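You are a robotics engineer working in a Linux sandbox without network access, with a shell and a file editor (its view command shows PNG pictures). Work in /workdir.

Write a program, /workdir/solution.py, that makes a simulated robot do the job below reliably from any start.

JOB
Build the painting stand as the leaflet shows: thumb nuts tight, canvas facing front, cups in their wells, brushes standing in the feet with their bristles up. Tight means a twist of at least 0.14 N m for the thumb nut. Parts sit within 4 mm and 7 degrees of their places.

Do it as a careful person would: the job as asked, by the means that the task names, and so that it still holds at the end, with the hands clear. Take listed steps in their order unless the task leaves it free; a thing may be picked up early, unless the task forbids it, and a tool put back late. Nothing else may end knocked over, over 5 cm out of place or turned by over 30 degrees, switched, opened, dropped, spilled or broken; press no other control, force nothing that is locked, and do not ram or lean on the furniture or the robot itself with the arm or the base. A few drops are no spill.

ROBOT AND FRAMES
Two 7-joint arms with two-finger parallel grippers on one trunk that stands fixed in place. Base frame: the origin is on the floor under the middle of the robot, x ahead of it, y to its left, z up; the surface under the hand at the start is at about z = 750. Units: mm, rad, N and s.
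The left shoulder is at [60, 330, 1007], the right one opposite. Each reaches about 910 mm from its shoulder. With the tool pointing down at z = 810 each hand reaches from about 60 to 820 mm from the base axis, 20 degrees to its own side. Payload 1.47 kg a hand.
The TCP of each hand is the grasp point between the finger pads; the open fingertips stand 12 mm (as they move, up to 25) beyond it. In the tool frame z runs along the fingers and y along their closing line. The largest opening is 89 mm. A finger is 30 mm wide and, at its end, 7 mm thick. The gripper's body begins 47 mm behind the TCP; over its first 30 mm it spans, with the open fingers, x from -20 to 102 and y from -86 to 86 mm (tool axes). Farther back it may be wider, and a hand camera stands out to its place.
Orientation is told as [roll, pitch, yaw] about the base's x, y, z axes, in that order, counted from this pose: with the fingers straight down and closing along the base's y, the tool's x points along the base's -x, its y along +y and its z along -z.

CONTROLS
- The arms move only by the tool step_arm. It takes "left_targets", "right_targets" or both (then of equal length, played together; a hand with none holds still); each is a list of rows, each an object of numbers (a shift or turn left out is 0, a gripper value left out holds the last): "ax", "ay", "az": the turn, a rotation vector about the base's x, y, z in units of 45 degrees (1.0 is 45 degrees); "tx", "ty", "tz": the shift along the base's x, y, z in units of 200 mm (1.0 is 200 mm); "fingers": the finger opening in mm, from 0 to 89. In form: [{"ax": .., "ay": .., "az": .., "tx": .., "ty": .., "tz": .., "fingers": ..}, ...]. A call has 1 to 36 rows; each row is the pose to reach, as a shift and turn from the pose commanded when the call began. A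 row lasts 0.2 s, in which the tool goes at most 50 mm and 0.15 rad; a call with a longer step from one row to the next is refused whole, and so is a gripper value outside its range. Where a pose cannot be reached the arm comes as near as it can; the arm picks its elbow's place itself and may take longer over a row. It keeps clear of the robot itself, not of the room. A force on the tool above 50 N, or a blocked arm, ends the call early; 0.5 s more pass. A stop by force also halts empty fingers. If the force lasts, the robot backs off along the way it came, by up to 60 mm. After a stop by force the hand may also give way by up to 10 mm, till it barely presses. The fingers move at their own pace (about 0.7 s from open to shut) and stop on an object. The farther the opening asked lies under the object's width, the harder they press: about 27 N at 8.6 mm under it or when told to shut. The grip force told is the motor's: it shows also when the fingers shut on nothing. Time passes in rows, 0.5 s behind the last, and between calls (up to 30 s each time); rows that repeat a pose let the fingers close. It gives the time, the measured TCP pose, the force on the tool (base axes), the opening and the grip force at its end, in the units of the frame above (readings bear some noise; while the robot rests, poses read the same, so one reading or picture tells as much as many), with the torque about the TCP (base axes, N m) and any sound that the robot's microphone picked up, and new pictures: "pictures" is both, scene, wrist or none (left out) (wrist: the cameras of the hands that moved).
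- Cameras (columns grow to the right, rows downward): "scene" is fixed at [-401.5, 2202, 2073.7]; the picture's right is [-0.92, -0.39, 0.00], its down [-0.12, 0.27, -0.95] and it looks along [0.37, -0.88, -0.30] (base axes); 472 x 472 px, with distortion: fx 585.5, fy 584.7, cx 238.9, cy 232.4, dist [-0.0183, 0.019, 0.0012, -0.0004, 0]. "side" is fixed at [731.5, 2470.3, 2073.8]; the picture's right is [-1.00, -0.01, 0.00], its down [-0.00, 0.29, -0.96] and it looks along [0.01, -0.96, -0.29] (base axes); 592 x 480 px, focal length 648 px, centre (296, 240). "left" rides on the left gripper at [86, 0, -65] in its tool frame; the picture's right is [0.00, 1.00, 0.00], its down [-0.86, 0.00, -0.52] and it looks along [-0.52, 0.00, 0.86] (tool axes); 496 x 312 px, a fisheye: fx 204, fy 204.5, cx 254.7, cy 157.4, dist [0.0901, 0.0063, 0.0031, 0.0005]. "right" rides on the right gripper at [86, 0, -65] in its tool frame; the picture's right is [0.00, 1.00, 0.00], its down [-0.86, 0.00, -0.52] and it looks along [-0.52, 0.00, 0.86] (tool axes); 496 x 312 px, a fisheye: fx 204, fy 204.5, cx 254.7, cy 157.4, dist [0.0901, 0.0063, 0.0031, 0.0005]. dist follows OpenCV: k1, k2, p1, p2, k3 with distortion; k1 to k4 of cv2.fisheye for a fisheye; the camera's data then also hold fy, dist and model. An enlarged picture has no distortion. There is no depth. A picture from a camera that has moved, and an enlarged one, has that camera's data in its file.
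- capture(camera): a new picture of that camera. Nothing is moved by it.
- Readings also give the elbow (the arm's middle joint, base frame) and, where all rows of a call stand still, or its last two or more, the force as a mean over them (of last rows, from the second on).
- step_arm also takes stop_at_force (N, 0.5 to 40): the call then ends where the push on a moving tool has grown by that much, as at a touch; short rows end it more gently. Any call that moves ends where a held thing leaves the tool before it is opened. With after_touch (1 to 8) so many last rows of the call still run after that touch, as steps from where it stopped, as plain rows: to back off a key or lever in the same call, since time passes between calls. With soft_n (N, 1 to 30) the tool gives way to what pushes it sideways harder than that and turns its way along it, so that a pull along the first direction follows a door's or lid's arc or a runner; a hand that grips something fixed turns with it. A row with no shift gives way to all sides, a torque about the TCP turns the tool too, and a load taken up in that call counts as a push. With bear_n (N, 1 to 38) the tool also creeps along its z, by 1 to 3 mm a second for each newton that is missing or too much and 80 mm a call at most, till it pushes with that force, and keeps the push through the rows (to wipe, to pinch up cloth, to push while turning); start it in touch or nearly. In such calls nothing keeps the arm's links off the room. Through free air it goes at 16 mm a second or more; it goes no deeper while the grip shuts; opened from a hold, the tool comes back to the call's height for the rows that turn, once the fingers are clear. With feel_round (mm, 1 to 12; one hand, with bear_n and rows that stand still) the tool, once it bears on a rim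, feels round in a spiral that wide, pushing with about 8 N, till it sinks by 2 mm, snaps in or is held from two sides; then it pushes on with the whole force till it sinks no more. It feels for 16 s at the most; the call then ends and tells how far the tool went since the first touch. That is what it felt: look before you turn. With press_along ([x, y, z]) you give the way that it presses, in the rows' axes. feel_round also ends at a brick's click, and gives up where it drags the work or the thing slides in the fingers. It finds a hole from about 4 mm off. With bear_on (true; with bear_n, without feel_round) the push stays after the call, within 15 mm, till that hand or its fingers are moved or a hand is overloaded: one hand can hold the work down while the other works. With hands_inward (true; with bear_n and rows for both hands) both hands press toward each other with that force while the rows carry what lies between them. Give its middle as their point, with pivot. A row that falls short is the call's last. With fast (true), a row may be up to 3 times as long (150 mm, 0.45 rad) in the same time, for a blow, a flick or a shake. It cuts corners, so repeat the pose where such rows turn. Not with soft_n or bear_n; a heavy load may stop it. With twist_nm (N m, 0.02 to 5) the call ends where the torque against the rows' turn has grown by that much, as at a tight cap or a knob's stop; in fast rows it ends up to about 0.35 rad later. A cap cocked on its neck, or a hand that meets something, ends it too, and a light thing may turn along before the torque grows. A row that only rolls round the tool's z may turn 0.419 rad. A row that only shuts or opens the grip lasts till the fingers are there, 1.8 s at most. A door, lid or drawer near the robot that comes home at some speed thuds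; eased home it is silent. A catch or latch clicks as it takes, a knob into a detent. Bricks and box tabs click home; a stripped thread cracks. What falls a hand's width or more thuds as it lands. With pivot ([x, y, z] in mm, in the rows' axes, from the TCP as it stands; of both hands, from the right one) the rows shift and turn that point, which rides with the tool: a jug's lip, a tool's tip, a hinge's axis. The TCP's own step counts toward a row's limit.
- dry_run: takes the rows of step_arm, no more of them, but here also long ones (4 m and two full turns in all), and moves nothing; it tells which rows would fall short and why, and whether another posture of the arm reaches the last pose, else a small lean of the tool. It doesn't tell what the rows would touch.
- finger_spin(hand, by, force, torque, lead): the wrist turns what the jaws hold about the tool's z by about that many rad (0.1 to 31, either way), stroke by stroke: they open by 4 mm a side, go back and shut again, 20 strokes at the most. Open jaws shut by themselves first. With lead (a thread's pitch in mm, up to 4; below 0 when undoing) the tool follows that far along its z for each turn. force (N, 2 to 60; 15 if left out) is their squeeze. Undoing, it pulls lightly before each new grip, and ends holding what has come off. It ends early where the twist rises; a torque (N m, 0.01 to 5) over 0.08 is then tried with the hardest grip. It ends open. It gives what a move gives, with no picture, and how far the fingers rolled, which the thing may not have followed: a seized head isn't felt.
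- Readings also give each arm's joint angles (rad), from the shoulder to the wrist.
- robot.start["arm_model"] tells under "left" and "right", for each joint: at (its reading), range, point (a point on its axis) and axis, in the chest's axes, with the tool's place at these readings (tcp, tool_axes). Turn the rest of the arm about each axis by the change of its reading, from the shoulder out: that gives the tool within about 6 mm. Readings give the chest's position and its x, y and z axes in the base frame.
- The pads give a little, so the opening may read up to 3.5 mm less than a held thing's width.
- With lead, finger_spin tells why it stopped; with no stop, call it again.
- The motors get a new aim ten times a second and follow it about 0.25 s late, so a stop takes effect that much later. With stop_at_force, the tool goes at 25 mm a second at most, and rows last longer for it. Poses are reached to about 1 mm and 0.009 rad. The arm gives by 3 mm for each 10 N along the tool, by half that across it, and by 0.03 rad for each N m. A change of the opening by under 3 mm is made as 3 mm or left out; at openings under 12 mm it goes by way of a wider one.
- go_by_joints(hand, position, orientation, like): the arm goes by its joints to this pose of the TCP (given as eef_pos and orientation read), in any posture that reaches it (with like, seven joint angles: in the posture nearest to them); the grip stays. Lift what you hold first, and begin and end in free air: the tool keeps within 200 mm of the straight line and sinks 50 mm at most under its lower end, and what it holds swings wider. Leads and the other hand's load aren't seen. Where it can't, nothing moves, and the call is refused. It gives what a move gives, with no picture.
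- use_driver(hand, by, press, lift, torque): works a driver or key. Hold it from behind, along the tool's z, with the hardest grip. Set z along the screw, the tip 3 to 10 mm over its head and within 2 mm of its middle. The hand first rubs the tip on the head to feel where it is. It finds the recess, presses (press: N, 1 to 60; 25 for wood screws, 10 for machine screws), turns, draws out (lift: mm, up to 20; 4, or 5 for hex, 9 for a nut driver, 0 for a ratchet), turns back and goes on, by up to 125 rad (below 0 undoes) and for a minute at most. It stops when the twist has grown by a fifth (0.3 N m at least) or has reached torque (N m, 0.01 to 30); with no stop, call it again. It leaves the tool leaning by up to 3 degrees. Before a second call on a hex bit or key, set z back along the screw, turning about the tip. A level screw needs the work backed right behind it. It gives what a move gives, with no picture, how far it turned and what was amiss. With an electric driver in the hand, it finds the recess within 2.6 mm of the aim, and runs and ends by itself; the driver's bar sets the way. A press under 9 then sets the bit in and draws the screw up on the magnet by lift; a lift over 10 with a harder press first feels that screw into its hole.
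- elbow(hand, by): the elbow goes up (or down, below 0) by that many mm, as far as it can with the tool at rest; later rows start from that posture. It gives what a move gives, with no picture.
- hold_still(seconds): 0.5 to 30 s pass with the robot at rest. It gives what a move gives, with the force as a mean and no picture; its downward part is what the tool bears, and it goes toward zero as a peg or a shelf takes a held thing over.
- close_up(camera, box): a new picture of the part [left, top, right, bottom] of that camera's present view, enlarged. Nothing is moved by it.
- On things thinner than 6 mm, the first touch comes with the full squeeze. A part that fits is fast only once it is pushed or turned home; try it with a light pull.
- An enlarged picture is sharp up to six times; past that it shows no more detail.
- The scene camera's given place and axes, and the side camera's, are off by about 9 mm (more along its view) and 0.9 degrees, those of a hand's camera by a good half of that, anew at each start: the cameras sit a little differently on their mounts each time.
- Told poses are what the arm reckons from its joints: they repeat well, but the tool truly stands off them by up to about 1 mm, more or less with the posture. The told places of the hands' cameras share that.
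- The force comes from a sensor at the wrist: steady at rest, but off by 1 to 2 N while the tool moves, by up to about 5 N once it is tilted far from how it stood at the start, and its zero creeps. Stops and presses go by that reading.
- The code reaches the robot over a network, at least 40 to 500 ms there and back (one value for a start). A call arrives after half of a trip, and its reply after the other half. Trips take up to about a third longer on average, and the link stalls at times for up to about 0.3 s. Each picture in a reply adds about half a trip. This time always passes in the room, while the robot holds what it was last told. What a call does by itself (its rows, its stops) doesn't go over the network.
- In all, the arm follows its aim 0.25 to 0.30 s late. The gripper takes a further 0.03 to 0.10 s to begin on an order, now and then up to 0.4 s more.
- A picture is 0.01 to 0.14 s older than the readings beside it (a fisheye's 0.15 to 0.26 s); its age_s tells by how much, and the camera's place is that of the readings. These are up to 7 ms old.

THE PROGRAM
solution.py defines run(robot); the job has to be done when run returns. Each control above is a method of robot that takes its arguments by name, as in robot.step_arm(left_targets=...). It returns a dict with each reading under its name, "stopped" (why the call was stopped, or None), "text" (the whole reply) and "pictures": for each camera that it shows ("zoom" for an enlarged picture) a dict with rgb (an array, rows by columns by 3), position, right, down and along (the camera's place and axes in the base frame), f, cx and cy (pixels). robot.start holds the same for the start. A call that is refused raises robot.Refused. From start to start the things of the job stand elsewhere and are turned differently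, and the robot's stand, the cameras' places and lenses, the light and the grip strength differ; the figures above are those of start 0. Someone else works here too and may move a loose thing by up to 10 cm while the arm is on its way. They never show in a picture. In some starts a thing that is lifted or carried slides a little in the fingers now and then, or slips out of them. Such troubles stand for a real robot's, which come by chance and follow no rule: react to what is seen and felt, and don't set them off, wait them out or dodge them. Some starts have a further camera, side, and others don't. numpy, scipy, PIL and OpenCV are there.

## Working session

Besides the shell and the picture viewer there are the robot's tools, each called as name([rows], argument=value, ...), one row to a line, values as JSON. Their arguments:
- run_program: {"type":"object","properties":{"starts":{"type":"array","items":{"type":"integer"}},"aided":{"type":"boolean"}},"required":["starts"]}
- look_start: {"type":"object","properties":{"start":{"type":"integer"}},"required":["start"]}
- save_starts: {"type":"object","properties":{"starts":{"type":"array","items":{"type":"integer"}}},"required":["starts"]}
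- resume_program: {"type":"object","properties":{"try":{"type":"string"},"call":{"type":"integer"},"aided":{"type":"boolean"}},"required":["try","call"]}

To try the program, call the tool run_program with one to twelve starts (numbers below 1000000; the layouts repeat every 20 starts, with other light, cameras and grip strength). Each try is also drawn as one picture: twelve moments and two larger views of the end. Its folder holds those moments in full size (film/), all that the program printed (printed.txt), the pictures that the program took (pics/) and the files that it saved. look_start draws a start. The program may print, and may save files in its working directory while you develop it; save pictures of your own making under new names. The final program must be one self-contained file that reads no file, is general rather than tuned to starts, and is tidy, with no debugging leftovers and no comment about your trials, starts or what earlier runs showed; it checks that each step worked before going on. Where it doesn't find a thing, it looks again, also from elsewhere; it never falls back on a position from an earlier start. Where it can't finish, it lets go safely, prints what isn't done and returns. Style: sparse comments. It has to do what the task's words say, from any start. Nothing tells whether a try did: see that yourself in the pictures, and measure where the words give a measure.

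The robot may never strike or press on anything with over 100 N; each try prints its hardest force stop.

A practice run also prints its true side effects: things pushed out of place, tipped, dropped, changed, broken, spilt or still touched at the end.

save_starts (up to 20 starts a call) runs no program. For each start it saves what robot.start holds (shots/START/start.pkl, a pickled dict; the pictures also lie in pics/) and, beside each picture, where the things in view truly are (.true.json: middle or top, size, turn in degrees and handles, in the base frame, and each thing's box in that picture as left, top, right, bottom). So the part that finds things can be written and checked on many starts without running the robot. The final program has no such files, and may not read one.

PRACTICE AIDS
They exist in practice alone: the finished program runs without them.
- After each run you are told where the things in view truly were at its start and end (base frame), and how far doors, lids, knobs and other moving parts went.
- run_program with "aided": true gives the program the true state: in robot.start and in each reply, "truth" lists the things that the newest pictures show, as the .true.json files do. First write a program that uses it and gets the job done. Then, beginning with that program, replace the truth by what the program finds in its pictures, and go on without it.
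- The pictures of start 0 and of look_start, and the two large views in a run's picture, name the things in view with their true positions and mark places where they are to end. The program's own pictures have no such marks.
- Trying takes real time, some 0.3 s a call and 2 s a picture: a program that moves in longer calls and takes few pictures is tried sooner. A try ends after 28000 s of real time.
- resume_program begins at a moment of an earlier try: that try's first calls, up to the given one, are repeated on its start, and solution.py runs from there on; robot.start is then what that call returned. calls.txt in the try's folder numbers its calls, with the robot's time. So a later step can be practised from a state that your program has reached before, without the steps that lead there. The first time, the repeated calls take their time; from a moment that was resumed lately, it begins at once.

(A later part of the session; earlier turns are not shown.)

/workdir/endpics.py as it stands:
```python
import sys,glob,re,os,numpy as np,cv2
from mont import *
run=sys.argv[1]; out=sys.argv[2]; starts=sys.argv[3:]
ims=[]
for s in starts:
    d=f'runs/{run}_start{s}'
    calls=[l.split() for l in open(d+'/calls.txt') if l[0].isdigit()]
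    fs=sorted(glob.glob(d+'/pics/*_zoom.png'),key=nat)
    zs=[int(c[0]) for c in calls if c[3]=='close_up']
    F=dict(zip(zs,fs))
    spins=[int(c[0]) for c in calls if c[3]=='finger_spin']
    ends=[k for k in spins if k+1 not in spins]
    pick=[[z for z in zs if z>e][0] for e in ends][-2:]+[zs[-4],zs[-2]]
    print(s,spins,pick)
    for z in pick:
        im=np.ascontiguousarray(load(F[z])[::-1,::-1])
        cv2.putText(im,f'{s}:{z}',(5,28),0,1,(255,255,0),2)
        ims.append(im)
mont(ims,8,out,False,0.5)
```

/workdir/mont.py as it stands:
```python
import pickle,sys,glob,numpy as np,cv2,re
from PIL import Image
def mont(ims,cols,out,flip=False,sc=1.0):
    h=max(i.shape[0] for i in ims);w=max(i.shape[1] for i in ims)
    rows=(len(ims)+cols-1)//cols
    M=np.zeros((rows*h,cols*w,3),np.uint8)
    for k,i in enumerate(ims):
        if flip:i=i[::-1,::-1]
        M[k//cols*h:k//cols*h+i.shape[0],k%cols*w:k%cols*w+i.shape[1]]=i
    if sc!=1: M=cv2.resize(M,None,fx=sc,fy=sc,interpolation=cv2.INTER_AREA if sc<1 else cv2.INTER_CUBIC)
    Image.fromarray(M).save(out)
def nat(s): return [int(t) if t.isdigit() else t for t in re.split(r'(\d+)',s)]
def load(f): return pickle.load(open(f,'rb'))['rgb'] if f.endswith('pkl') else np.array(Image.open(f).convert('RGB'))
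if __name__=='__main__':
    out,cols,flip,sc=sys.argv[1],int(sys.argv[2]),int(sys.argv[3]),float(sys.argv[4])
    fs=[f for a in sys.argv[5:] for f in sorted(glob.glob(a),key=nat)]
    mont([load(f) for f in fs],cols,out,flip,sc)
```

run_program(starts=[63,64,66,67,68,69,70,73,74,77,79,80])

```text
start 63: the program ran to its end; ended at 1978 s after 1153 calls; force stops 0; side effects: none; picture: runs/029_start63/film.png
truly, at the start (base frame, mm): upright post middle [642.0, 359.0, 775.0], turned -101.0 degrees; canvas ledge middle [492.0, 365.0, 769.0], turned -90.0 degrees; canvas clamp middle [574.0, -180.0, 769.0], turned -90.0 degrees; head rail middle [355.0, 387.0, 756.0], turned 101.0 degrees; oil dipper cup middle [620.0, -315.0, 776.0], turned -90.0 degrees; middle mast middle [561.0, 360.0, 773.0], turned 0.0 degrees; cross foot middle [517.0, -180.0, 775.0], turned 0.0 degrees; height block middle [417.0, -349.0, 777.0], turned -21.0 degrees; short detail brush middle [638.0, 70.0, 772.0], turned 180.0 degrees; thick washer middle [420.0, -105.0, 771.0], turned -90.0 degrees; cross foot middle [469.0, -180.0, 775.0], turned 0.0 degrees; upright post middle [602.0, 359.0, 775.0], turned -101.0 degrees; height block middle [355.0, -345.0, 765.0], turned -126.0 degrees; thick washer middle [420.0, -160.0, 771.0], turned -90.0 degrees; small landscape canvas middle [638.0, -180.0, 812.0], turned -90.0 degrees; oil dipper cup middle [550.0, -315.0, 776.0], turned -90.0 degrees
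truly, at the end (base frame, mm): upright post middle [525.0, 4.0, 879.0], turned -1.0 degrees; canvas ledge middle [520.0, 70.0, 831.0], turned -90.0 degrees; canvas clamp middle [512.0, 70.0, 932.0], turned -90.0 degrees; head rail middle [526.0, 70.0, 974.0], turned 90.0 degrees; oil dipper cup middle [519.0, -32.0, 844.0], turned 103.0 degrees; middle mast middle [525.0, 70.0, 888.0], turned -90.0 degrees; cross foot middle [526.0, -30.0, 775.0], turned -89.0 degrees; height block middle [525.0, 136.0, 809.0], turned 0.0 degrees; short detail brush middle [462.0, -31.0, 832.0], turned 60.0 degrees; thick washer middle [525.0, 136.0, 982.0], turned -59.0 degrees; cross foot middle [525.0, 170.0, 775.0], turned -90.0 degrees; upright post middle [525.0, 136.0, 879.0], turned -92.0 degrees; height block middle [525.0, 4.0, 809.0], turned -180.0 degrees; thick washer middle [525.0, 4.0, 982.0], turned -54.0 degrees; small landscape canvas middle [508.0, 70.0, 880.0], turned -90.0 degrees; oil dipper cup middle [519.0, 171.0, 844.0], turned -123.0 degrees
clamp: the clamp is not where it was
right nut: the nut is not between the fingers
right nut: the nut is not between the fingers
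The stand is built.

start 64: the program ran to its end; ended at 1887 s after 1126 calls; force stops 0; side effects: none; picture: runs/029_start64/film.png
truly, at the start (base frame, mm): upright post middle [592.0, 209.0, 775.0], turned -78.0 degrees; canvas ledge middle [442.0, 215.0, 769.0], turned -90.0 degrees; canvas clamp middle [530.0, -532.0, 765.0], turned 177.0 degrees; head rail middle [350.0, 232.0, 768.0], turned 106.0 degrees; oil dipper cup middle [570.0, -465.0, 776.0], turned -90.0 degrees; middle mast middle [511.0, 210.0, 773.0], turned 0.0 degrees; cross foot middle [467.0, -330.0, 775.0], turned 0.0 degrees; height block middle [395.0, -499.0, 777.0], turned -125.0 degrees; short detail brush middle [588.0, -80.0, 772.0], turned 180.0 degrees; thick washer middle [370.0, -255.0, 771.0], turned -90.0 degrees; cross foot middle [419.0, -330.0, 775.0], turned 0.0 degrees; upright post middle [552.0, 209.0, 775.0], turned -78.0 degrees; height block middle [345.0, -444.0, 777.0], turned -179.0 degrees; thick washer middle [370.0, -310.0, 771.0], turned -90.0 degrees; small landscape canvas middle [588.0, -330.0, 812.0], turned -90.0 degrees; oil dipper cup middle [500.0, -465.0, 776.0], turned -90.0 degrees
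truly, at the end (base frame, mm): upright post middle [474.0, -146.0, 879.0], turned -3.0 degrees; canvas ledge middle [469.0, -80.0, 831.0], turned -91.0 degrees; canvas clamp middle [462.0, -80.0, 932.0], turned -91.0 degrees; head rail middle [475.0, -81.0, 974.0], turned 90.0 degrees; oil dipper cup middle [468.0, -182.0, 844.0], turned 131.0 degrees; middle mast middle [475.0, -80.0, 888.0], turned -90.0 degrees; cross foot middle [476.0, 20.0, 775.0], turned -90.0 degrees; height block middle [476.0, -14.0, 809.0], turned 89.0 degrees; short detail brush middle [412.0, -182.0, 832.0], turned 75.0 degrees; thick washer middle [476.0, -15.0, 982.0], turned -94.0 degrees; cross foot middle [474.0, -180.0, 775.0], turned -90.0 degrees; upright post middle [476.0, -14.0, 879.0], turned -92.0 degrees; height block middle [474.0, -146.0, 809.0], turned 179.0 degrees; thick washer middle [475.0, -147.0, 982.0], turned -69.0 degrees; small landscape canvas middle [458.0, -80.0, 880.0], turned -91.0 degrees; oil dipper cup middle [470.0, 22.0, 844.0], turned -26.0 degrees
mast: the left arm was stopped on its way: stopped (left hand): the held thing left the tool; the commanded pose is now the measured one
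left brush: the brush is not between the fingers
The stand is built.

start 66: the program ran to its end; ended at 1681 s after 1017 calls; force stops 0; side effects: none; picture: runs/029_start66/film.png
truly, at the start (base frame, mm): upright post middle [542.0, 309.0, 775.0], turned -86.0 degrees; canvas ledge middle [392.0, 315.0, 769.0], turned -90.0 degrees; canvas clamp middle [474.0, -230.0, 769.0], turned -90.0 degrees; head rail middle [283.0, 342.0, 766.0], turned 112.0 degrees; oil dipper cup middle [520.0, -365.0, 776.0], turned -90.0 degrees; middle mast middle [461.0, 310.0, 773.0], turned 0.0 degrees; cross foot middle [417.0, -230.0, 775.0], turned 0.0 degrees; height block middle [264.0, -271.0, 765.0], turned 49.0 degrees; short detail brush middle [538.0, 20.0, 772.0], turned 180.0 degrees; thick washer middle [320.0, -155.0, 771.0], turned -90.0 degrees; cross foot middle [369.0, -230.0, 775.0], turned 0.0 degrees; upright post middle [502.0, 309.0, 775.0], turned -86.0 degrees; height block middle [297.0, -405.0, 777.0], turned 74.0 degrees; thick washer middle [320.0, -210.0, 771.0], turned -90.0 degrees; small landscape canvas middle [538.0, -230.0, 812.0], turned -90.0 degrees; oil dipper cup middle [450.0, -365.0, 776.0], turned -90.0 degrees
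truly, at the end (base frame, mm): upright post middle [425.0, 86.0, 879.0], turned -92.0 degrees; canvas ledge middle [419.0, 20.0, 831.0], turned -90.0 degrees; canvas clamp middle [412.0, 20.0, 932.0], turned -90.0 degrees; head rail middle [426.0, 20.0, 974.0], turned -90.0 degrees; oil dipper cup middle [419.0, -82.0, 844.0], turned 142.0 degrees; middle mast middle [425.0, 20.0, 888.0], turned -90.0 degrees; cross foot middle [425.0, 120.0, 775.0], turned -90.0 degrees; height block middle [425.0, -46.0, 809.0], turned 0.0 degrees; short detail brush middle [359.0, -83.0, 832.0], turned 75.0 degrees; thick washer middle [425.0, 85.0, 982.0], turned -65.0 degrees; cross foot middle [425.0, -80.0, 775.0], turned -90.0 degrees; upright post middle [425.0, -46.0, 879.0], turned -3.0 degrees; height block middle [425.0, 86.0, 809.0], turned 89.0 degrees; thick washer middle [425.0, -46.0, 982.0], turned -53.0 degrees; small landscape canvas middle [408.0, 20.0, 880.0], turned -90.0 degrees; oil dipper cup middle [419.0, 121.0, 844.0], turned -109.0 degrees
The stand is built.

start 67: the program ran to its end; ended at 1579 s after 1142 calls; force stops 0; side effects: none; picture: runs/029_start67/film.png
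truly, at the start (base frame, mm): upright post middle [592.0, 259.0, 775.0], turned -93.0 degrees; canvas ledge middle [442.0, 265.0, 769.0], turned -90.0 degrees; canvas clamp middle [524.0, -280.0, 769.0], turned -90.0 degrees; head rail middle [315.0, 195.0, 763.0], turned -108.0 degrees; oil dipper cup middle [570.0, -415.0, 776.0], turned -90.0 degrees; middle mast middle [511.0, 260.0, 773.0], turned 0.0 degrees; cross foot middle [467.0, -280.0, 775.0], turned 0.0 degrees; height block middle [432.0, -439.0, 777.0], turned 36.0 degrees; short detail brush middle [588.0, -30.0, 772.0], turned 180.0 degrees; thick washer middle [370.0, -205.0, 771.0], turned -90.0 degrees; cross foot middle [305.0, -257.0, 763.0], turned -171.0 degrees; upright post middle [552.0, 259.0, 775.0], turned -93.0 degrees; height block middle [307.0, -430.0, 765.0], turned -60.0 degrees; thick washer middle [370.0, -260.0, 771.0], turned -90.0 degrees; small landscape canvas middle [588.0, -280.0, 812.0], turned -90.0 degrees; oil dipper cup middle [500.0, -415.0, 776.0], turned -90.0 degrees
truly, at the end (base frame, mm): upright post middle [475.0, -96.0, 879.0], turned -2.0 degrees; canvas ledge middle [470.0, -30.0, 831.0], turned -90.0 degrees; canvas clamp middle [463.0, -30.0, 932.0], turned -90.0 degrees; head rail middle [476.0, -31.0, 974.0], turned -90.0 degrees; oil dipper cup middle [469.0, -133.0, 844.0], turned 120.0 degrees; middle mast middle [475.0, -30.0, 888.0], turned -90.0 degrees; cross foot middle [475.0, -131.0, 775.0], turned -90.0 degrees; height block middle [475.0, -96.0, 809.0], turned 0.0 degrees; short detail brush middle [412.0, -131.0, 832.0], turned 60.0 degrees; thick washer middle [476.0, -97.0, 982.0], turned -20.0 degrees; cross foot middle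 [475.0, 70.0, 775.0], turned -90.0 degrees; upright post middle [475.0, 35.0, 879.0], turned -92.0 degrees; height block middle [475.0, 36.0, 809.0], turned -90.0 degrees; thick washer middle [476.0, 36.0, 982.0], turned -113.0 degrees; small landscape canvas middle [458.0, -31.0, 880.0], turned -90.0 degrees; oil dipper cup middle [469.0, 72.0, 844.0], turned -33.0 degrees
right foot: the right foot does not sit in its place
right washer: the washer lies askew
The stand is built.

start 68: the program ran to its end; ended at 1583 s after 1102 calls; force stops 0; side effects: none; picture: runs/029_start68/film.png
truly, at the start (base frame, mm): upright post middle [642.0, 209.0, 775.0], turned -86.0 degrees; canvas ledge middle [492.0, 215.0, 769.0], turned -90.0 degrees; canvas clamp middle [574.0, -330.0, 769.0], turned -90.0 degrees; head rail middle [374.0, 190.0, 766.0], turned 129.0 degrees; oil dipper cup middle [605.0, -450.0, 776.0], turned -179.0 degrees; middle mast middle [561.0, 210.0, 773.0], turned 0.0 degrees; cross foot middle [572.0, -563.0, 763.0], turned -99.0 degrees; height block middle [485.0, -470.0, 777.0], turned -90.0 degrees; short detail brush middle [638.0, -80.0, 772.0], turned 180.0 degrees; thick washer middle [420.0, -255.0, 771.0], turned -90.0 degrees; cross foot middle [469.0, -330.0, 775.0], turned 0.0 degrees; upright post middle [602.0, 209.0, 775.0], turned -86.0 degrees; height block middle [369.0, -482.0, 765.0], turned 80.0 degrees; thick washer middle [420.0, -310.0, 771.0], turned -90.0 degrees; small landscape canvas middle [638.0, -330.0, 812.0], turned -90.0 degrees; oil dipper cup middle [550.0, -465.0, 776.0], turned -90.0 degrees
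truly, at the end (base frame, mm): upright post middle [525.0, -146.0, 879.0], turned -2.0 degrees; canvas ledge middle [519.0, -81.0, 831.0], turned -90.0 degrees; canvas clamp middle [512.0, -81.0, 932.0], turned -90.0 degrees; head rail middle [525.0, -81.0, 974.0], turned -89.0 degrees; oil dipper cup middle [519.0, -183.0, 844.0], turned 32.0 degrees; middle mast middle [525.0, -80.0, 888.0], turned -91.0 degrees; cross foot middle [525.0, 20.0, 775.0], turned -90.0 degrees; height block middle [525.0, -14.0, 809.0], turned 180.0 degrees; short detail brush middle [460.0, -181.0, 832.0], turned 60.0 degrees; thick washer middle [524.0, -14.0, 982.0], turned -22.0 degrees; cross foot middle [524.0, -181.0, 775.0], turned -90.0 degrees; upright post middle [524.0, -15.0, 879.0], turned -90.0 degrees; height block middle [525.0, -147.0, 809.0], turned 0.0 degrees; thick washer middle [525.0, -147.0, 982.0], turned -111.0 degrees; small landscape canvas middle [508.0, -80.0, 880.0], turned -90.0 degrees; oil dipper cup middle [518.0, 22.0, 844.0], turned -40.0 degrees
ledge: the fingers met something on their way to the ledge
The stand is built.

start 69: the program ran to its end; ended at 1698 s after 1026 calls; force stops 0; side effects: none; picture: runs/029_start69/film.png
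truly, at the start (base frame, mm): upright post middle [742.0, 409.0, 775.0], turned -85.0 degrees; canvas ledge middle [592.0, 415.0, 769.0], turned -90.0 degrees; canvas clamp middle [674.0, -130.0, 769.0], turned -90.0 degrees; head rail middle [520.0, 385.0, 768.0], turned -90.0 degrees; oil dipper cup middle [720.0, -265.0, 776.0], turned -90.0 degrees; middle mast middle [661.0, 410.0, 773.0], turned 0.0 degrees; cross foot middle [617.0, -130.0, 775.0], turned 0.0 degrees; height block middle [577.0, -273.0, 777.0], turned 12.0 degrees; short detail brush middle [738.0, 120.0, 772.0], turned 180.0 degrees; thick washer middle [520.0, -55.0, 771.0], turned -90.0 degrees; cross foot middle [569.0, -130.0, 775.0], turned 0.0 degrees; upright post middle [702.0, 409.0, 775.0], turned -85.0 degrees; height block middle [499.0, -286.0, 777.0], turned -127.0 degrees; thick washer middle [520.0, -110.0, 771.0], turned -90.0 degrees; small landscape canvas middle [738.0, -130.0, 812.0], turned -90.0 degrees; oil dipper cup middle [650.0, -265.0, 776.0], turned -90.0 degrees
truly, at the end (base frame, mm): upright post middle [625.0, 54.0, 879.0], turned -2.0 degrees; canvas ledge middle [619.0, 120.0, 831.0], turned -90.0 degrees; canvas clamp middle [612.0, 120.0, 932.0], turned -90.0 degrees; head rail middle [625.0, 120.0, 974.0], turned 90.0 degrees; oil dipper cup middle [619.0, 18.0, 844.0], turned 41.0 degrees; middle mast middle [625.0, 120.0, 888.0], turned -90.0 degrees; cross foot middle [625.0, 20.0, 775.0], turned -90.0 degrees; height block middle [624.0, 54.0, 809.0], turned 180.0 degrees; short detail brush middle [561.0, 20.0, 832.0], turned 76.0 degrees; thick washer middle [625.0, 186.0, 982.0], turned -53.0 degrees; cross foot middle [626.0, 220.0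, 775.0], turned -90.0 degrees; upright post middle [625.0, 186.0, 879.0], turned -92.0 degrees; height block middle [625.0, 186.0, 809.0], turned 179.0 degrees; thick washer middle [625.0, 54.0, 982.0], turned -6.0 degrees; small landscape canvas middle [608.0, 120.0, 880.0], turned -90.0 degrees; oil dipper cup middle [619.0, 222.0, 844.0], turned -147.0 degrees
rail: the rail is not where it was
The stand is built.

start 70: the program ran to its end; ended at 1547 s after 1129 calls; force stops 0; side effects: none; picture: runs/029_start70/film.png
truly, at the start (base frame, mm): upright post middle [642.0, 209.0, 775.0], turned -95.0 degrees; canvas ledge middle [492.0, 215.0, 769.0], turned -90.0 degrees; canvas clamp middle [574.0, -330.0, 769.0], turned -90.0 degrees; head rail middle [351.0, 203.0, 756.0], turned -75.0 degrees; oil dipper cup middle [620.0, -465.0, 776.0], turned -90.0 degrees; middle mast middle [561.0, 210.0, 773.0], turned 0.0 degrees; cross foot middle [517.0, -330.0, 775.0], turned 0.0 degrees; height block middle [474.0, -462.0, 777.0], turned -17.0 degrees; short detail brush middle [638.0, -80.0, 772.0], turned 180.0 degrees; thick washer middle [420.0, -255.0, 771.0], turned -90.0 degrees; cross foot middle [469.0, -330.0, 775.0], turned 0.0 degrees; upright post middle [602.0, 209.0, 775.0], turned -95.0 degrees; height block middle [361.0, -420.0, 765.0], turned 75.0 degrees; thick washer middle [420.0, -310.0, 771.0], turned -90.0 degrees; small landscape canvas middle [638.0, -330.0, 812.0], turned -90.0 degrees; oil dipper cup middle [550.0, -465.0, 776.0], turned -90.0 degrees
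truly, at the end (base frame, mm): upright post middle [525.0, -146.0, 879.0], turned -3.0 degrees; canvas ledge middle [519.0, -80.0, 831.0], turned -90.0 degrees; canvas clamp middle [512.0, -80.0, 932.0], turned -90.0 degrees; head rail middle [525.0, -79.0, 974.0], turned -90.0 degrees; oil dipper cup middle [518.0, -183.0, 844.0], turned 105.0 degrees; middle mast middle [525.0, -80.0, 888.0], turned -90.0 degrees; cross foot middle [525.0, 20.0, 775.0], turned -90.0 degrees; height block middle [526.0, -14.0, 809.0], turned 89.0 degrees; short detail brush middle [459.0, -182.0, 832.0], turned 60.0 degrees; thick washer middle [525.0, -14.0, 982.0], turned -99.0 degrees; cross foot middle [524.0, -180.0, 775.0], turned -90.0 degrees; upright post middle [525.0, -14.0, 879.0], turned -92.0 degrees; height block middle [525.0, -146.0, 809.0], turned 0.0 degrees; thick washer middle [525.0, -146.0, 982.0], turned -128.0 degrees; small landscape canvas middle [508.0, -81.0, 880.0], turned -90.0 degrees; oil dipper cup middle [519.0, 21.0, 844.0], turned -45.0 degrees
right foot: the foot is not between the fingers
right foot: the foot is not where it was
right post: the post is not between the fingers
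The stand is built.

start 73: the program ran to its end; ended at 1657 s after 1043 calls; force stops 0; side effects: none; picture: runs/029_start73/film.png
truly, at the start (base frame, mm): upright post middle [642.0, 309.0, 775.0], turned -88.0 degrees; canvas ledge middle [492.0, 315.0, 769.0], turned -90.0 degrees; canvas clamp middle [574.0, -230.0, 769.0], turned -90.0 degrees; head rail middle [399.0, 312.0, 768.0], turned -104.0 degrees; oil dipper cup middle [620.0, -365.0, 776.0], turned -90.0 degrees; middle mast middle [561.0, 310.0, 773.0], turned 0.0 degrees; cross foot middle [614.0, -472.0, 759.0], turned 84.0 degrees; height block middle [370.0, -289.0, 765.0], turned 14.0 degrees; short detail brush middle [638.0, 20.0, 772.0], turned 180.0 degrees; thick washer middle [420.0, -155.0, 771.0], turned -90.0 degrees; cross foot middle [469.0, -230.0, 775.0], turned 0.0 degrees; upright post middle [602.0, 309.0, 775.0], turned -88.0 degrees; height block middle [453.0, -377.0, 777.0], turned -38.0 degrees; thick washer middle [420.0, -210.0, 771.0], turned -90.0 degrees; small landscape canvas middle [638.0, -230.0, 812.0], turned -90.0 degrees; oil dipper cup middle [550.0, -365.0, 776.0], turned -90.0 degrees
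truly, at the end (base frame, mm): upright post middle [525.0, -46.0, 879.0], turned -2.0 degrees; canvas ledge middle [519.0, 20.0, 831.0], turned -90.0 degrees; canvas clamp middle [512.0, 20.0, 932.0], turned -90.0 degrees; head rail middle [525.0, 20.0, 974.0], turned -90.0 degrees; oil dipper cup middle [519.0, -82.0, 844.0], turned 105.0 degrees; middle mast middle [525.0, 20.0, 888.0], turned -90.0 degrees; cross foot middle [525.0, -81.0, 775.0], turned -90.0 degrees; height block middle [524.0, -46.0, 809.0], turned -90.0 degrees; short detail brush middle [461.0, -81.0, 832.0], turned 60.0 degrees; thick washer middle [525.0, 85.0, 982.0], turned -110.0 degrees; cross foot middle [525.0, 120.0, 775.0], turned -90.0 degrees; upright post middle [525.0, 85.0, 879.0], turned -91.0 degrees; height block middle [525.0, 86.0, 809.0], turned 180.0 degrees; thick washer middle [525.0, -46.0, 982.0], turned -58.0 degrees; small landscape canvas middle [508.0, 20.0, 880.0], turned -91.0 degrees; oil dipper cup middle [519.0, 121.0, 844.0], turned -120.0 degrees
left cup: the cup is not where it was
The stand is built.

start 74: the program ran to its end; ended at 1758 s after 997 calls; force stops 0; side effects: none; picture: runs/029_start74/film.png
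truly, at the start (base frame, mm): upright post middle [642.0, 259.0, 775.0], turned -93.0 degrees; canvas ledge middle [492.0, 265.0, 769.0], turned -90.0 degrees; canvas clamp middle [574.0, -280.0, 769.0], turned -90.0 degrees; head rail middle [420.0, 235.0, 768.0], turned -90.0 degrees; oil dipper cup middle [620.0, -415.0, 776.0], turned -90.0 degrees; middle mast middle [561.0, 260.0, 773.0], turned 0.0 degrees; cross foot middle [517.0, -280.0, 775.0], turned 0.0 degrees; height block middle [356.0, -349.0, 765.0], turned -85.0 degrees; short detail brush middle [638.0, -30.0, 772.0], turned 180.0 degrees; thick washer middle [420.0, -205.0, 771.0], turned -90.0 degrees; cross foot middle [336.0, -214.0, 759.0], turned 148.0 degrees; upright post middle [602.0, 259.0, 775.0], turned -93.0 degrees; height block middle [363.0, -457.0, 765.0], turned -122.0 degrees; thick washer middle [420.0, -260.0, 771.0], turned -90.0 degrees; small landscape canvas middle [638.0, -280.0, 812.0], turned -90.0 degrees; oil dipper cup middle [550.0, -415.0, 776.0], turned -90.0 degrees
truly, at the end (base frame, mm): upright post middle [525.0, -97.0, 879.0], turned -2.0 degrees; canvas ledge middle [519.0, -31.0, 831.0], turned -90.0 degrees; canvas clamp middle [512.0, -31.0, 932.0], turned -90.0 degrees; head rail middle [525.0, -31.0, 974.0], turned -90.0 degrees; oil dipper cup middle [519.0, -133.0, 844.0], turned 104.0 degrees; middle mast middle [525.0, -31.0, 888.0], turned -90.0 degrees; cross foot middle [525.0, 70.0, 775.0], turned -90.0 degrees; height block middle [525.0, 35.0, 809.0], turned -91.0 degrees; short detail brush middle [461.0, -130.0, 832.0], turned 60.0 degrees; thick washer middle [525.0, 35.0, 982.0], turned -61.0 degrees; cross foot middle [524.0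, -130.0, 775.0], turned -90.0 degrees; upright post middle [525.0, 35.0, 879.0], turned -92.0 degrees; height block middle [525.0, -97.0, 809.0], turned -90.0 degrees; thick washer middle [525.0, -97.0, 982.0], turned -158.0 degrees; small landscape canvas middle [508.0, -31.0, 880.0], turned -90.0 degrees; oil dipper cup middle [518.0, 72.0, 844.0], turned -57.0 degrees
The stand is built.

start 77: the program ran to its end; ended at 1887 s after 1103 calls; force stops 0; side effects: none; picture: runs/029_start77/film.png
truly, at the start (base frame, mm): upright post middle [642.0, 209.0, 775.0], turned -90.0 degrees; canvas ledge middle [492.0, 215.0, 769.0], turned -90.0 degrees; canvas clamp middle [623.0, -546.0, 764.0], turned 14.0 degrees; head rail middle [420.0, 185.0, 768.0], turned -90.0 degrees; oil dipper cup middle [637.0, -447.0, 776.0], turned 138.0 degrees; middle mast middle [561.0, 210.0, 773.0], turned 0.0 degrees; cross foot middle [517.0, -330.0, 775.0], turned 0.0 degrees; height block middle [453.0, -486.0, 777.0], turned 30.0 degrees; short detail brush middle [638.0, -80.0, 772.0], turned 180.0 degrees; thick washer middle [420.0, -255.0, 771.0], turned -90.0 degrees; cross foot middle [469.0, -330.0, 775.0], turned 0.0 degrees; upright post middle [602.0, 209.0, 775.0], turned -90.0 degrees; height block middle [364.0, -456.0, 765.0], turned 127.0 degrees; thick washer middle [420.0, -310.0, 771.0], turned -90.0 degrees; small landscape canvas middle [638.0, -330.0, 812.0], turned -90.0 degrees; oil dipper cup middle [550.0, -465.0, 776.0], turned -90.0 degrees
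truly, at the end (base frame, mm): upright post middle [525.0, -146.0, 879.0], turned -3.0 degrees; canvas ledge middle [520.0, -80.0, 831.0], turned -90.0 degrees; canvas clamp middle [513.0, -80.0, 932.0], turned -90.0 degrees; head rail middle [525.0, -80.0, 974.0], turned -90.0 degrees; oil dipper cup middle [519.0, -182.0, 844.0], turned -25.0 degrees; middle mast middle [525.0, -80.0, 888.0], turned -90.0 degrees; cross foot middle [524.0, -180.0, 775.0], turned -90.0 degrees; height block middle [525.0, -146.0, 809.0], turned -91.0 degrees; short detail brush middle [460.0, -181.0, 832.0], turned 61.0 degrees; thick washer middle [525.0, -14.0, 982.0], turned -98.0 degrees; cross foot middle [526.0, 20.0, 775.0], turned -91.0 degrees; upright post middle [525.0, -14.0, 879.0], turned -92.0 degrees; height block middle [525.0, -14.0, 809.0], turned 88.0 degrees; thick washer middle [525.0, -146.0, 982.0], turned -142.0 degrees; small landscape canvas middle [508.0, -80.0, 880.0], turned -90.0 degrees; oil dipper cup middle [520.0, 22.0, 844.0], turned -48.0 degrees
left foot: the foot is not where it was
The stand is built.

start 79: the program ran to its end; ended at 1536 s after 1064 calls; force stops 0; side effects: none; picture: runs/029_start79/film.png
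truly, at the start (base frame, mm): upright post middle [592.0, 209.0, 775.0], turned -106.0 degrees; canvas ledge middle [442.0, 215.0, 769.0], turned -90.0 degrees; canvas clamp middle [524.0, -330.0, 769.0], turned -90.0 degrees; head rail middle [312.0, 199.0, 756.0], turned -90.0 degrees; oil dipper cup middle [570.0, -465.0, 776.0], turned -90.0 degrees; middle mast middle [511.0, 210.0, 773.0], turned 0.0 degrees; cross foot middle [467.0, -330.0, 775.0], turned 0.0 degrees; height block middle [625.0, -440.0, 772.0], turned 123.0 degrees; short detail brush middle [588.0, -80.0, 772.0], turned 180.0 degrees; thick washer middle [370.0, -255.0, 771.0], turned -90.0 degrees; cross foot middle [419.0, -330.0, 775.0], turned 0.0 degrees; upright post middle [552.0, 209.0, 775.0], turned -106.0 degrees; height block middle [316.0, -359.0, 770.0], turned -17.0 degrees; thick washer middle [370.0, -310.0, 771.0], turned -90.0 degrees; small landscape canvas middle [588.0, -330.0, 812.0], turned -90.0 degrees; oil dipper cup middle [500.0, -465.0, 776.0], turned -90.0 degrees
truly, at the end (base frame, mm): upright post middle [476.0, -146.0, 879.0], turned -2.0 degrees; canvas ledge middle [470.0, -80.0, 831.0], turned -89.0 degrees; canvas clamp middle [462.0, -80.0, 932.0], turned -90.0 degrees; head rail middle [476.0, -81.0, 974.0], turned -89.0 degrees; oil dipper cup middle [470.0, -182.0, 844.0], turned 103.0 degrees; middle mast middle [475.0, -80.0, 888.0], turned -90.0 degrees; cross foot middle [474.0, 20.0, 775.0], turned -90.0 degrees; height block middle [476.0, -146.0, 809.0], turned -180.0 degrees; short detail brush middle [412.0, -181.0, 832.0], turned 75.0 degrees; thick washer middle [474.0, -14.0, 982.0], turned -52.0 degrees; cross foot middle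 [476.0, -180.0, 775.0], turned -90.0 degrees; upright post middle [474.0, -14.0, 879.0], turned -92.0 degrees; height block middle [475.0, -14.0, 809.0], turned 180.0 degrees; thick washer middle [476.0, -146.0, 982.0], turned -96.0 degrees; small landscape canvas middle [458.0, -81.0, 880.0], turned -89.0 degrees; oil dipper cup middle [469.0, 22.0, 844.0], turned -26.0 degrees
right cup: the left arm finds no free way
The stand is built.

start 80: the program ran to its end; ended at 1679 s after 1063 calls; force stops 0; side effects: none; picture: runs/029_start80/film.png
truly, at the start (base frame, mm): upright post middle [642.0, 309.0, 775.0], turned -99.0 degrees; canvas ledge middle [492.0, 315.0, 769.0], turned -90.0 degrees; canvas clamp middle [574.0, -230.0, 769.0], turned -90.0 degrees; head rail middle [368.0, 247.0, 763.0], turned 100.0 degrees; oil dipper cup middle [620.0, -365.0, 776.0], turned -90.0 degrees; middle mast middle [561.0, 310.0, 773.0], turned 0.0 degrees; cross foot middle [517.0, -230.0, 775.0], turned 0.0 degrees; height block middle [486.0, -401.0, 777.0], turned 12.0 degrees; short detail brush middle [638.0, 20.0, 772.0], turned 180.0 degrees; thick washer middle [420.0, -155.0, 771.0], turned -90.0 degrees; cross foot middle [469.0, -230.0, 775.0], turned 0.0 degrees; upright post middle [602.0, 309.0, 775.0], turned -99.0 degrees; height block middle [356.0, -364.0, 766.0], turned -101.0 degrees; thick washer middle [420.0, -210.0, 771.0], turned -90.0 degrees; small landscape canvas middle [638.0, -230.0, 812.0], turned -90.0 degrees; oil dipper cup middle [550.0, -365.0, 776.0], turned -90.0 degrees
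truly, at the end (base frame, mm): upright post middle [525.0, -46.0, 879.0], turned -1.0 degrees; canvas ledge middle [520.0, 20.0, 831.0], turned -90.0 degrees; canvas clamp middle [512.0, 20.0, 932.0], turned -90.0 degrees; head rail middle [525.0, 20.0, 974.0], turned 91.0 degrees; oil dipper cup middle [520.0, -82.0, 844.0], turned 98.0 degrees; middle mast middle [525.0, 20.0, 888.0], turned -90.0 degrees; cross foot middle [526.0, -80.0, 775.0], turned -90.0 degrees; height block middle [525.0, 86.0, 809.0], turned 0.0 degrees; short detail brush middle [459.0, -78.0, 832.0], turned 60.0 degrees; thick washer middle [525.0, 86.0, 982.0], turned -59.0 degrees; cross foot middle [524.0, 120.0, 775.0], turned -90.0 degrees; upright post middle [524.0, 86.0, 879.0], turned -90.0 degrees; height block middle [525.0, -46.0, 809.0], turned 0.0 degrees; thick washer middle [526.0, -46.0, 982.0], turned -55.0 degrees; small landscape canvas middle [508.0, 20.0, 880.0], turned -90.0 degrees; oil dipper cup middle [519.0, 122.0, 844.0], turned -119.0 degrees
left foot: the foot is not where it was
The stand is built.
```

```bash
cd /workdir; md5sum solution.py; python3 endpics.py 029 n1.png 63 64 66 67 68 69 70 73 74 77 79 80 >/dev/null; grep -n -i "brush" solution.py | head -20; grep -n "def foot" -A10 solution.py; grep -n "def brush" -A12 solution.py
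```

```text
6814018572d88bef7b066f5dca0b247d  solution.py
345:POST_Y, FOOT_Y, WELL_Y, BRUSH_X, BEAM_TOP, SHOULDER, GROOVE = 66.0, 100.0, 102.0, -64.0, 32.0, 89.0, -1.0
364:               1, -9, 9).ring(BRUSH_X, 0, 3.8, (13, 1))
405:    brush = Kind('brush', 'red', 6, rotations(Z, 24), (X,)).fill(((-3.6, 3.6), (-3.6, 3.6), (-65, 65)))
406:    brush.opaque = Boxes.spans(((-2.4, 2.4), (-2.4, 2.4), (-64, 48)))
407:    brush.tube(-63, 24.7, 3.5).band(24.7, 3.5).tube(24.7, 46.7, 3.5, 2.8, False).tube(54, 63, 2.6, 0.5, False)
408:    brush.ring(0, 0, 3.2, (-65, -1), hole=False, count=10).pinch(0, ((-3.6, 3.6), (-1, 1), (-65, 26)))
410:    canvas.play = brush.play = (0.8, 0.8, 0.4, 0.005, 0.015, 0.01)
412:    post.handle, brush.handle, nut.upright = -45 * Z, -15 * Z, 10.0
415:    brush.props = Boxes.spans(*[((s * 25, s * 35), (-9.5, 9.5), (-10, 3)) for s in both])
417:    post.heart, brush.heart, canvas.aside = -11 * Z, -18 * Z, -16 * X
418:    post.perch = mast.perch = washer.perch = brush.perch = 7.0
419:    return {k.name: k.done() for k in (beam, post, foot, block, ledge, canvas, clamp, rail, mast, washer, nut, cup, brush)}
424:                                'block', 'brush', 'brush', 'nut', 'nut', 'cup', 'cup', 'washer', 'washer')]
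2629:        self.screwed, self.shaky = self.kind.name == 'nut', self.kind.name in ('canvas', 'washer', 'cup', 'brush')
2686:    brushes = pair('brush', BRUSH_X, FOOT_Y, 70, feet, [21], [(0, 0, -65)])
2689:    return [*feet, *posts, *blocks, ledge, canvas, clamp, rail, mast, *washers, *nuts, *cups, *brushes]
```

View /workdir/n1.png

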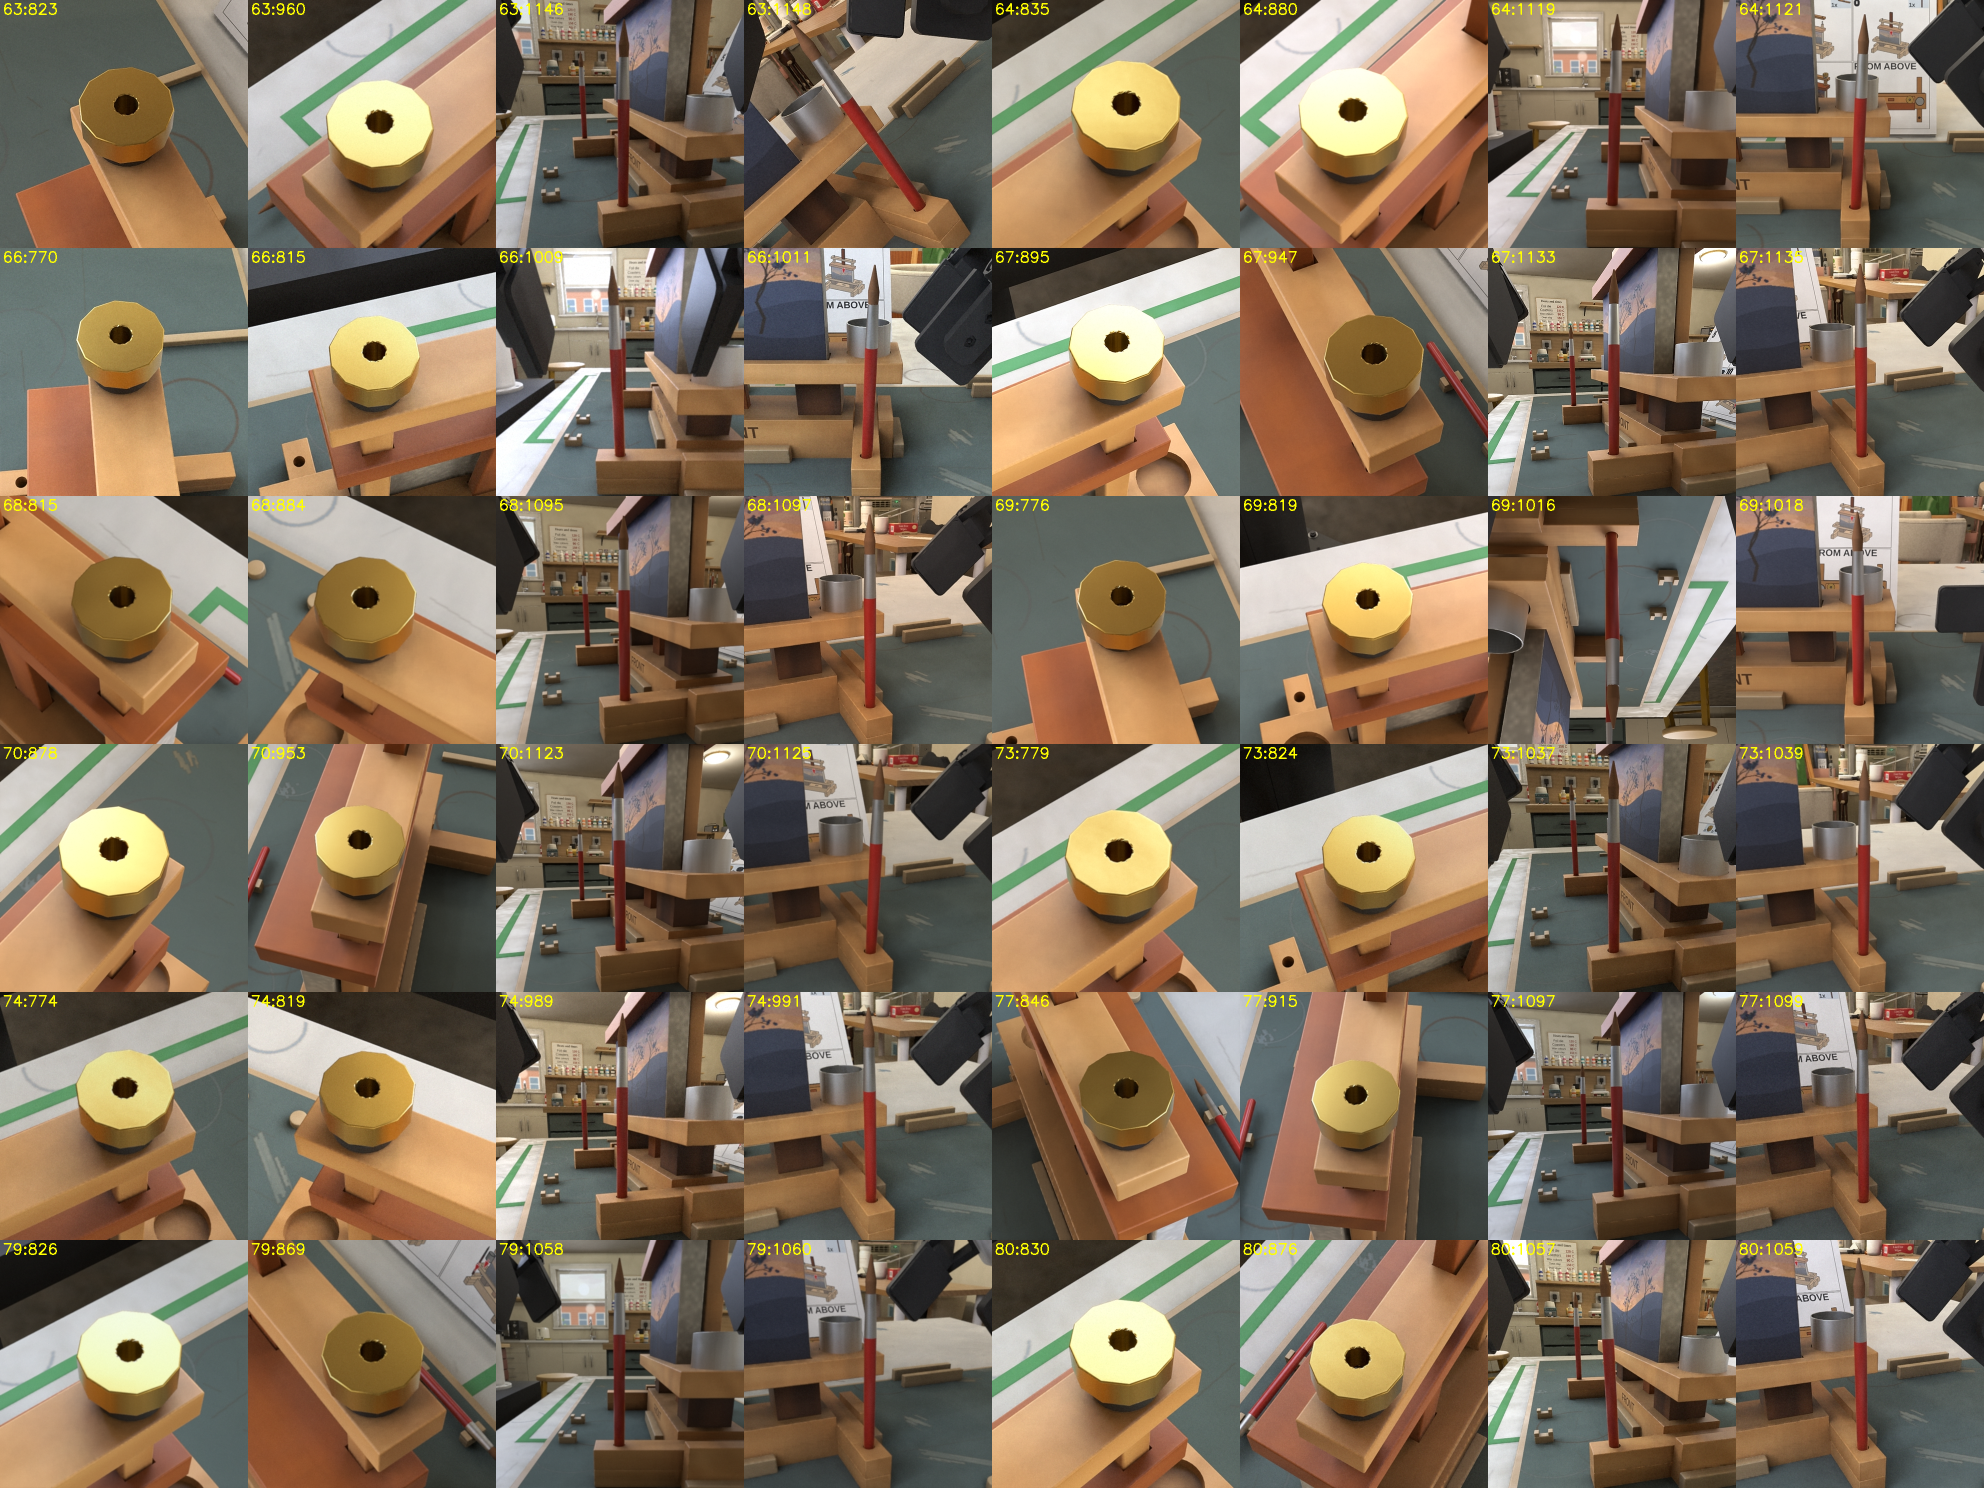

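```bash
cd /workdir; grep -n -B8 -A2 "is not between the fingers\|met something" solution.py; cat > lb.py <<'E'
import sys,glob,json,numpy as np,cv2
from mont import *
ims=[]
for s in sys.argv[2:]:
    d=f'runs/029_start{s}'
    fs=sorted(glob.glob(d+'/pics/*_zoom.png'),key=nat)[-45:]
    fs=[f for f in fs if json.load(open(f[:-3]+'json'))['f']<800][-14:-6]
    for f in fs:
        im=np.ascontiguousarray(load(f)[::-1,::-1])
        cv2.putText(im,f'{s}:{f.split("/")[-1][:4]}',(5,28),0,1,(255,255,0),2)
        ims.append(im)
mont(ims,8,sys.argv[1],False,0.45)
E
python3 lb.py n2.png 64 69 79; for d in runs/028_* runs/029_*; do echo "$d: $(grep -v 'is built' $d/printed.txt | cut -c1-70 | tr '\n' ';')"; done
```

```text
2056-        super().__init__(f'the {part.kind.name} {how}')
2057-        self.part = part
2058-
2059-
2060-def check_grip(plan):
2061-    arm = plan.arm
2062-    if arm.width < plan.shut + 2:
2063-        arm.load = None
2064:        raise Lost(plan.part, 'is not between the fingers')
2065-
2066-
--
2093-    if hand_boxes(plan.width, plan.gape).at(at).gap(Room(arm, [part]).things + other_hand) < -0.7:
2094-        raise Trouble(f'there is no room to grip the {part.kind.name} there')
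2095-    arm.rows([pose(plan.pick_way) @ at] * 2, fingers=plan.width + plan.gape)
2096-    arm.move(pose(0.4 * plan.pick_way) @ at, 12)
2097-    arm.move(at, stop_at_force=7)
2098-    part.sure = part.inspected = False
2099-    if norm(arm.T[:3, 3] - at[:3, 3]) > 2.5:
2100-        arm.move(pose(plan.pick_way) @ at)
2101:        raise Trouble(f'the fingers met something on their way to the {part.kind.name}')
2102-    arm.grip(plan.shut)
2103-    if not plan.shut + 2 < arm.width < plan.width + 2.5:
runs/028_start51: 
runs/028_start52: left nut: the nut is not where it was;
runs/028_start54: left post: the left arm was stopped on its way: stopped (left hand): t;left nut: the left arm was stopped on its way: stopped (left hand): th;
runs/028_start55: 
runs/028_start56: 
runs/028_start57: left post: the left arm was stopped on its way: stopped (left hand): t;right post: there is no room to grip the post there;left cup: the cup is not between the fingers;left brush: the left brush does not sit in its place;
runs/028_start59: ledge: the ledge is not between the fingers;
runs/028_start60: 
runs/028_start61: 
runs/028_start62: 
runs/028_start65: right nut: the nut is not between the fingers;left cup: the cup is not where it was;
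runs/028_start78: ledge: the left arm was stopped on its way: stopped (left hand): the h;rail: the fingers met something on their way to the rail;right washer: the washer lies askew;right cup: the cup is not where it was;
runs/029_start63: clamp: the clamp is not where it was;right nut: the nut is not between the fingers;right nut: the nut is not between the fingers;
runs/029_start64: mast: the left arm was stopped on its way: stopped (left hand): the he;left brush: the brush is not between the fingers;
runs/029_start66: 
runs/029_start67: right foot: the right foot does not sit in its place;right washer: the washer lies askew;
runs/029_start68: ledge: the fingers met something on their way to the ledge;
runs/029_start69: rail: the rail is not where it was;
runs/029_start70: right foot: the foot is not between the fingers;right foot: the foot is not where it was;right post: the post is not between the fingers;
runs/029_start73: left cup: the cup is not where it was;
runs/029_start74: 
runs/029_start77: left foot: the foot is not where it was;
runs/029_start79: right cup: the left arm finds no free way;
runs/029_start80: left foot: the foot is not where it was;
```

View /workdir/n2.png

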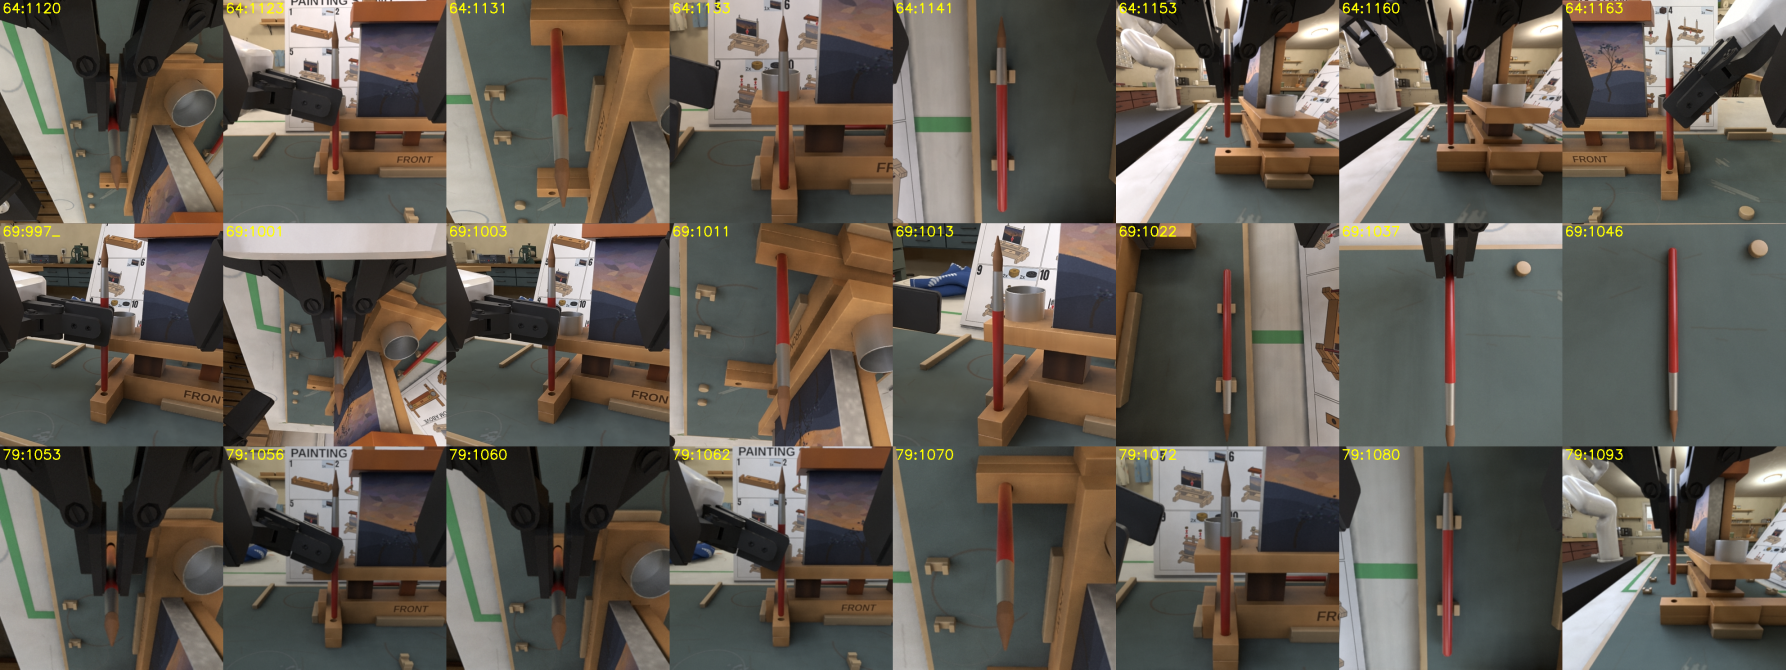

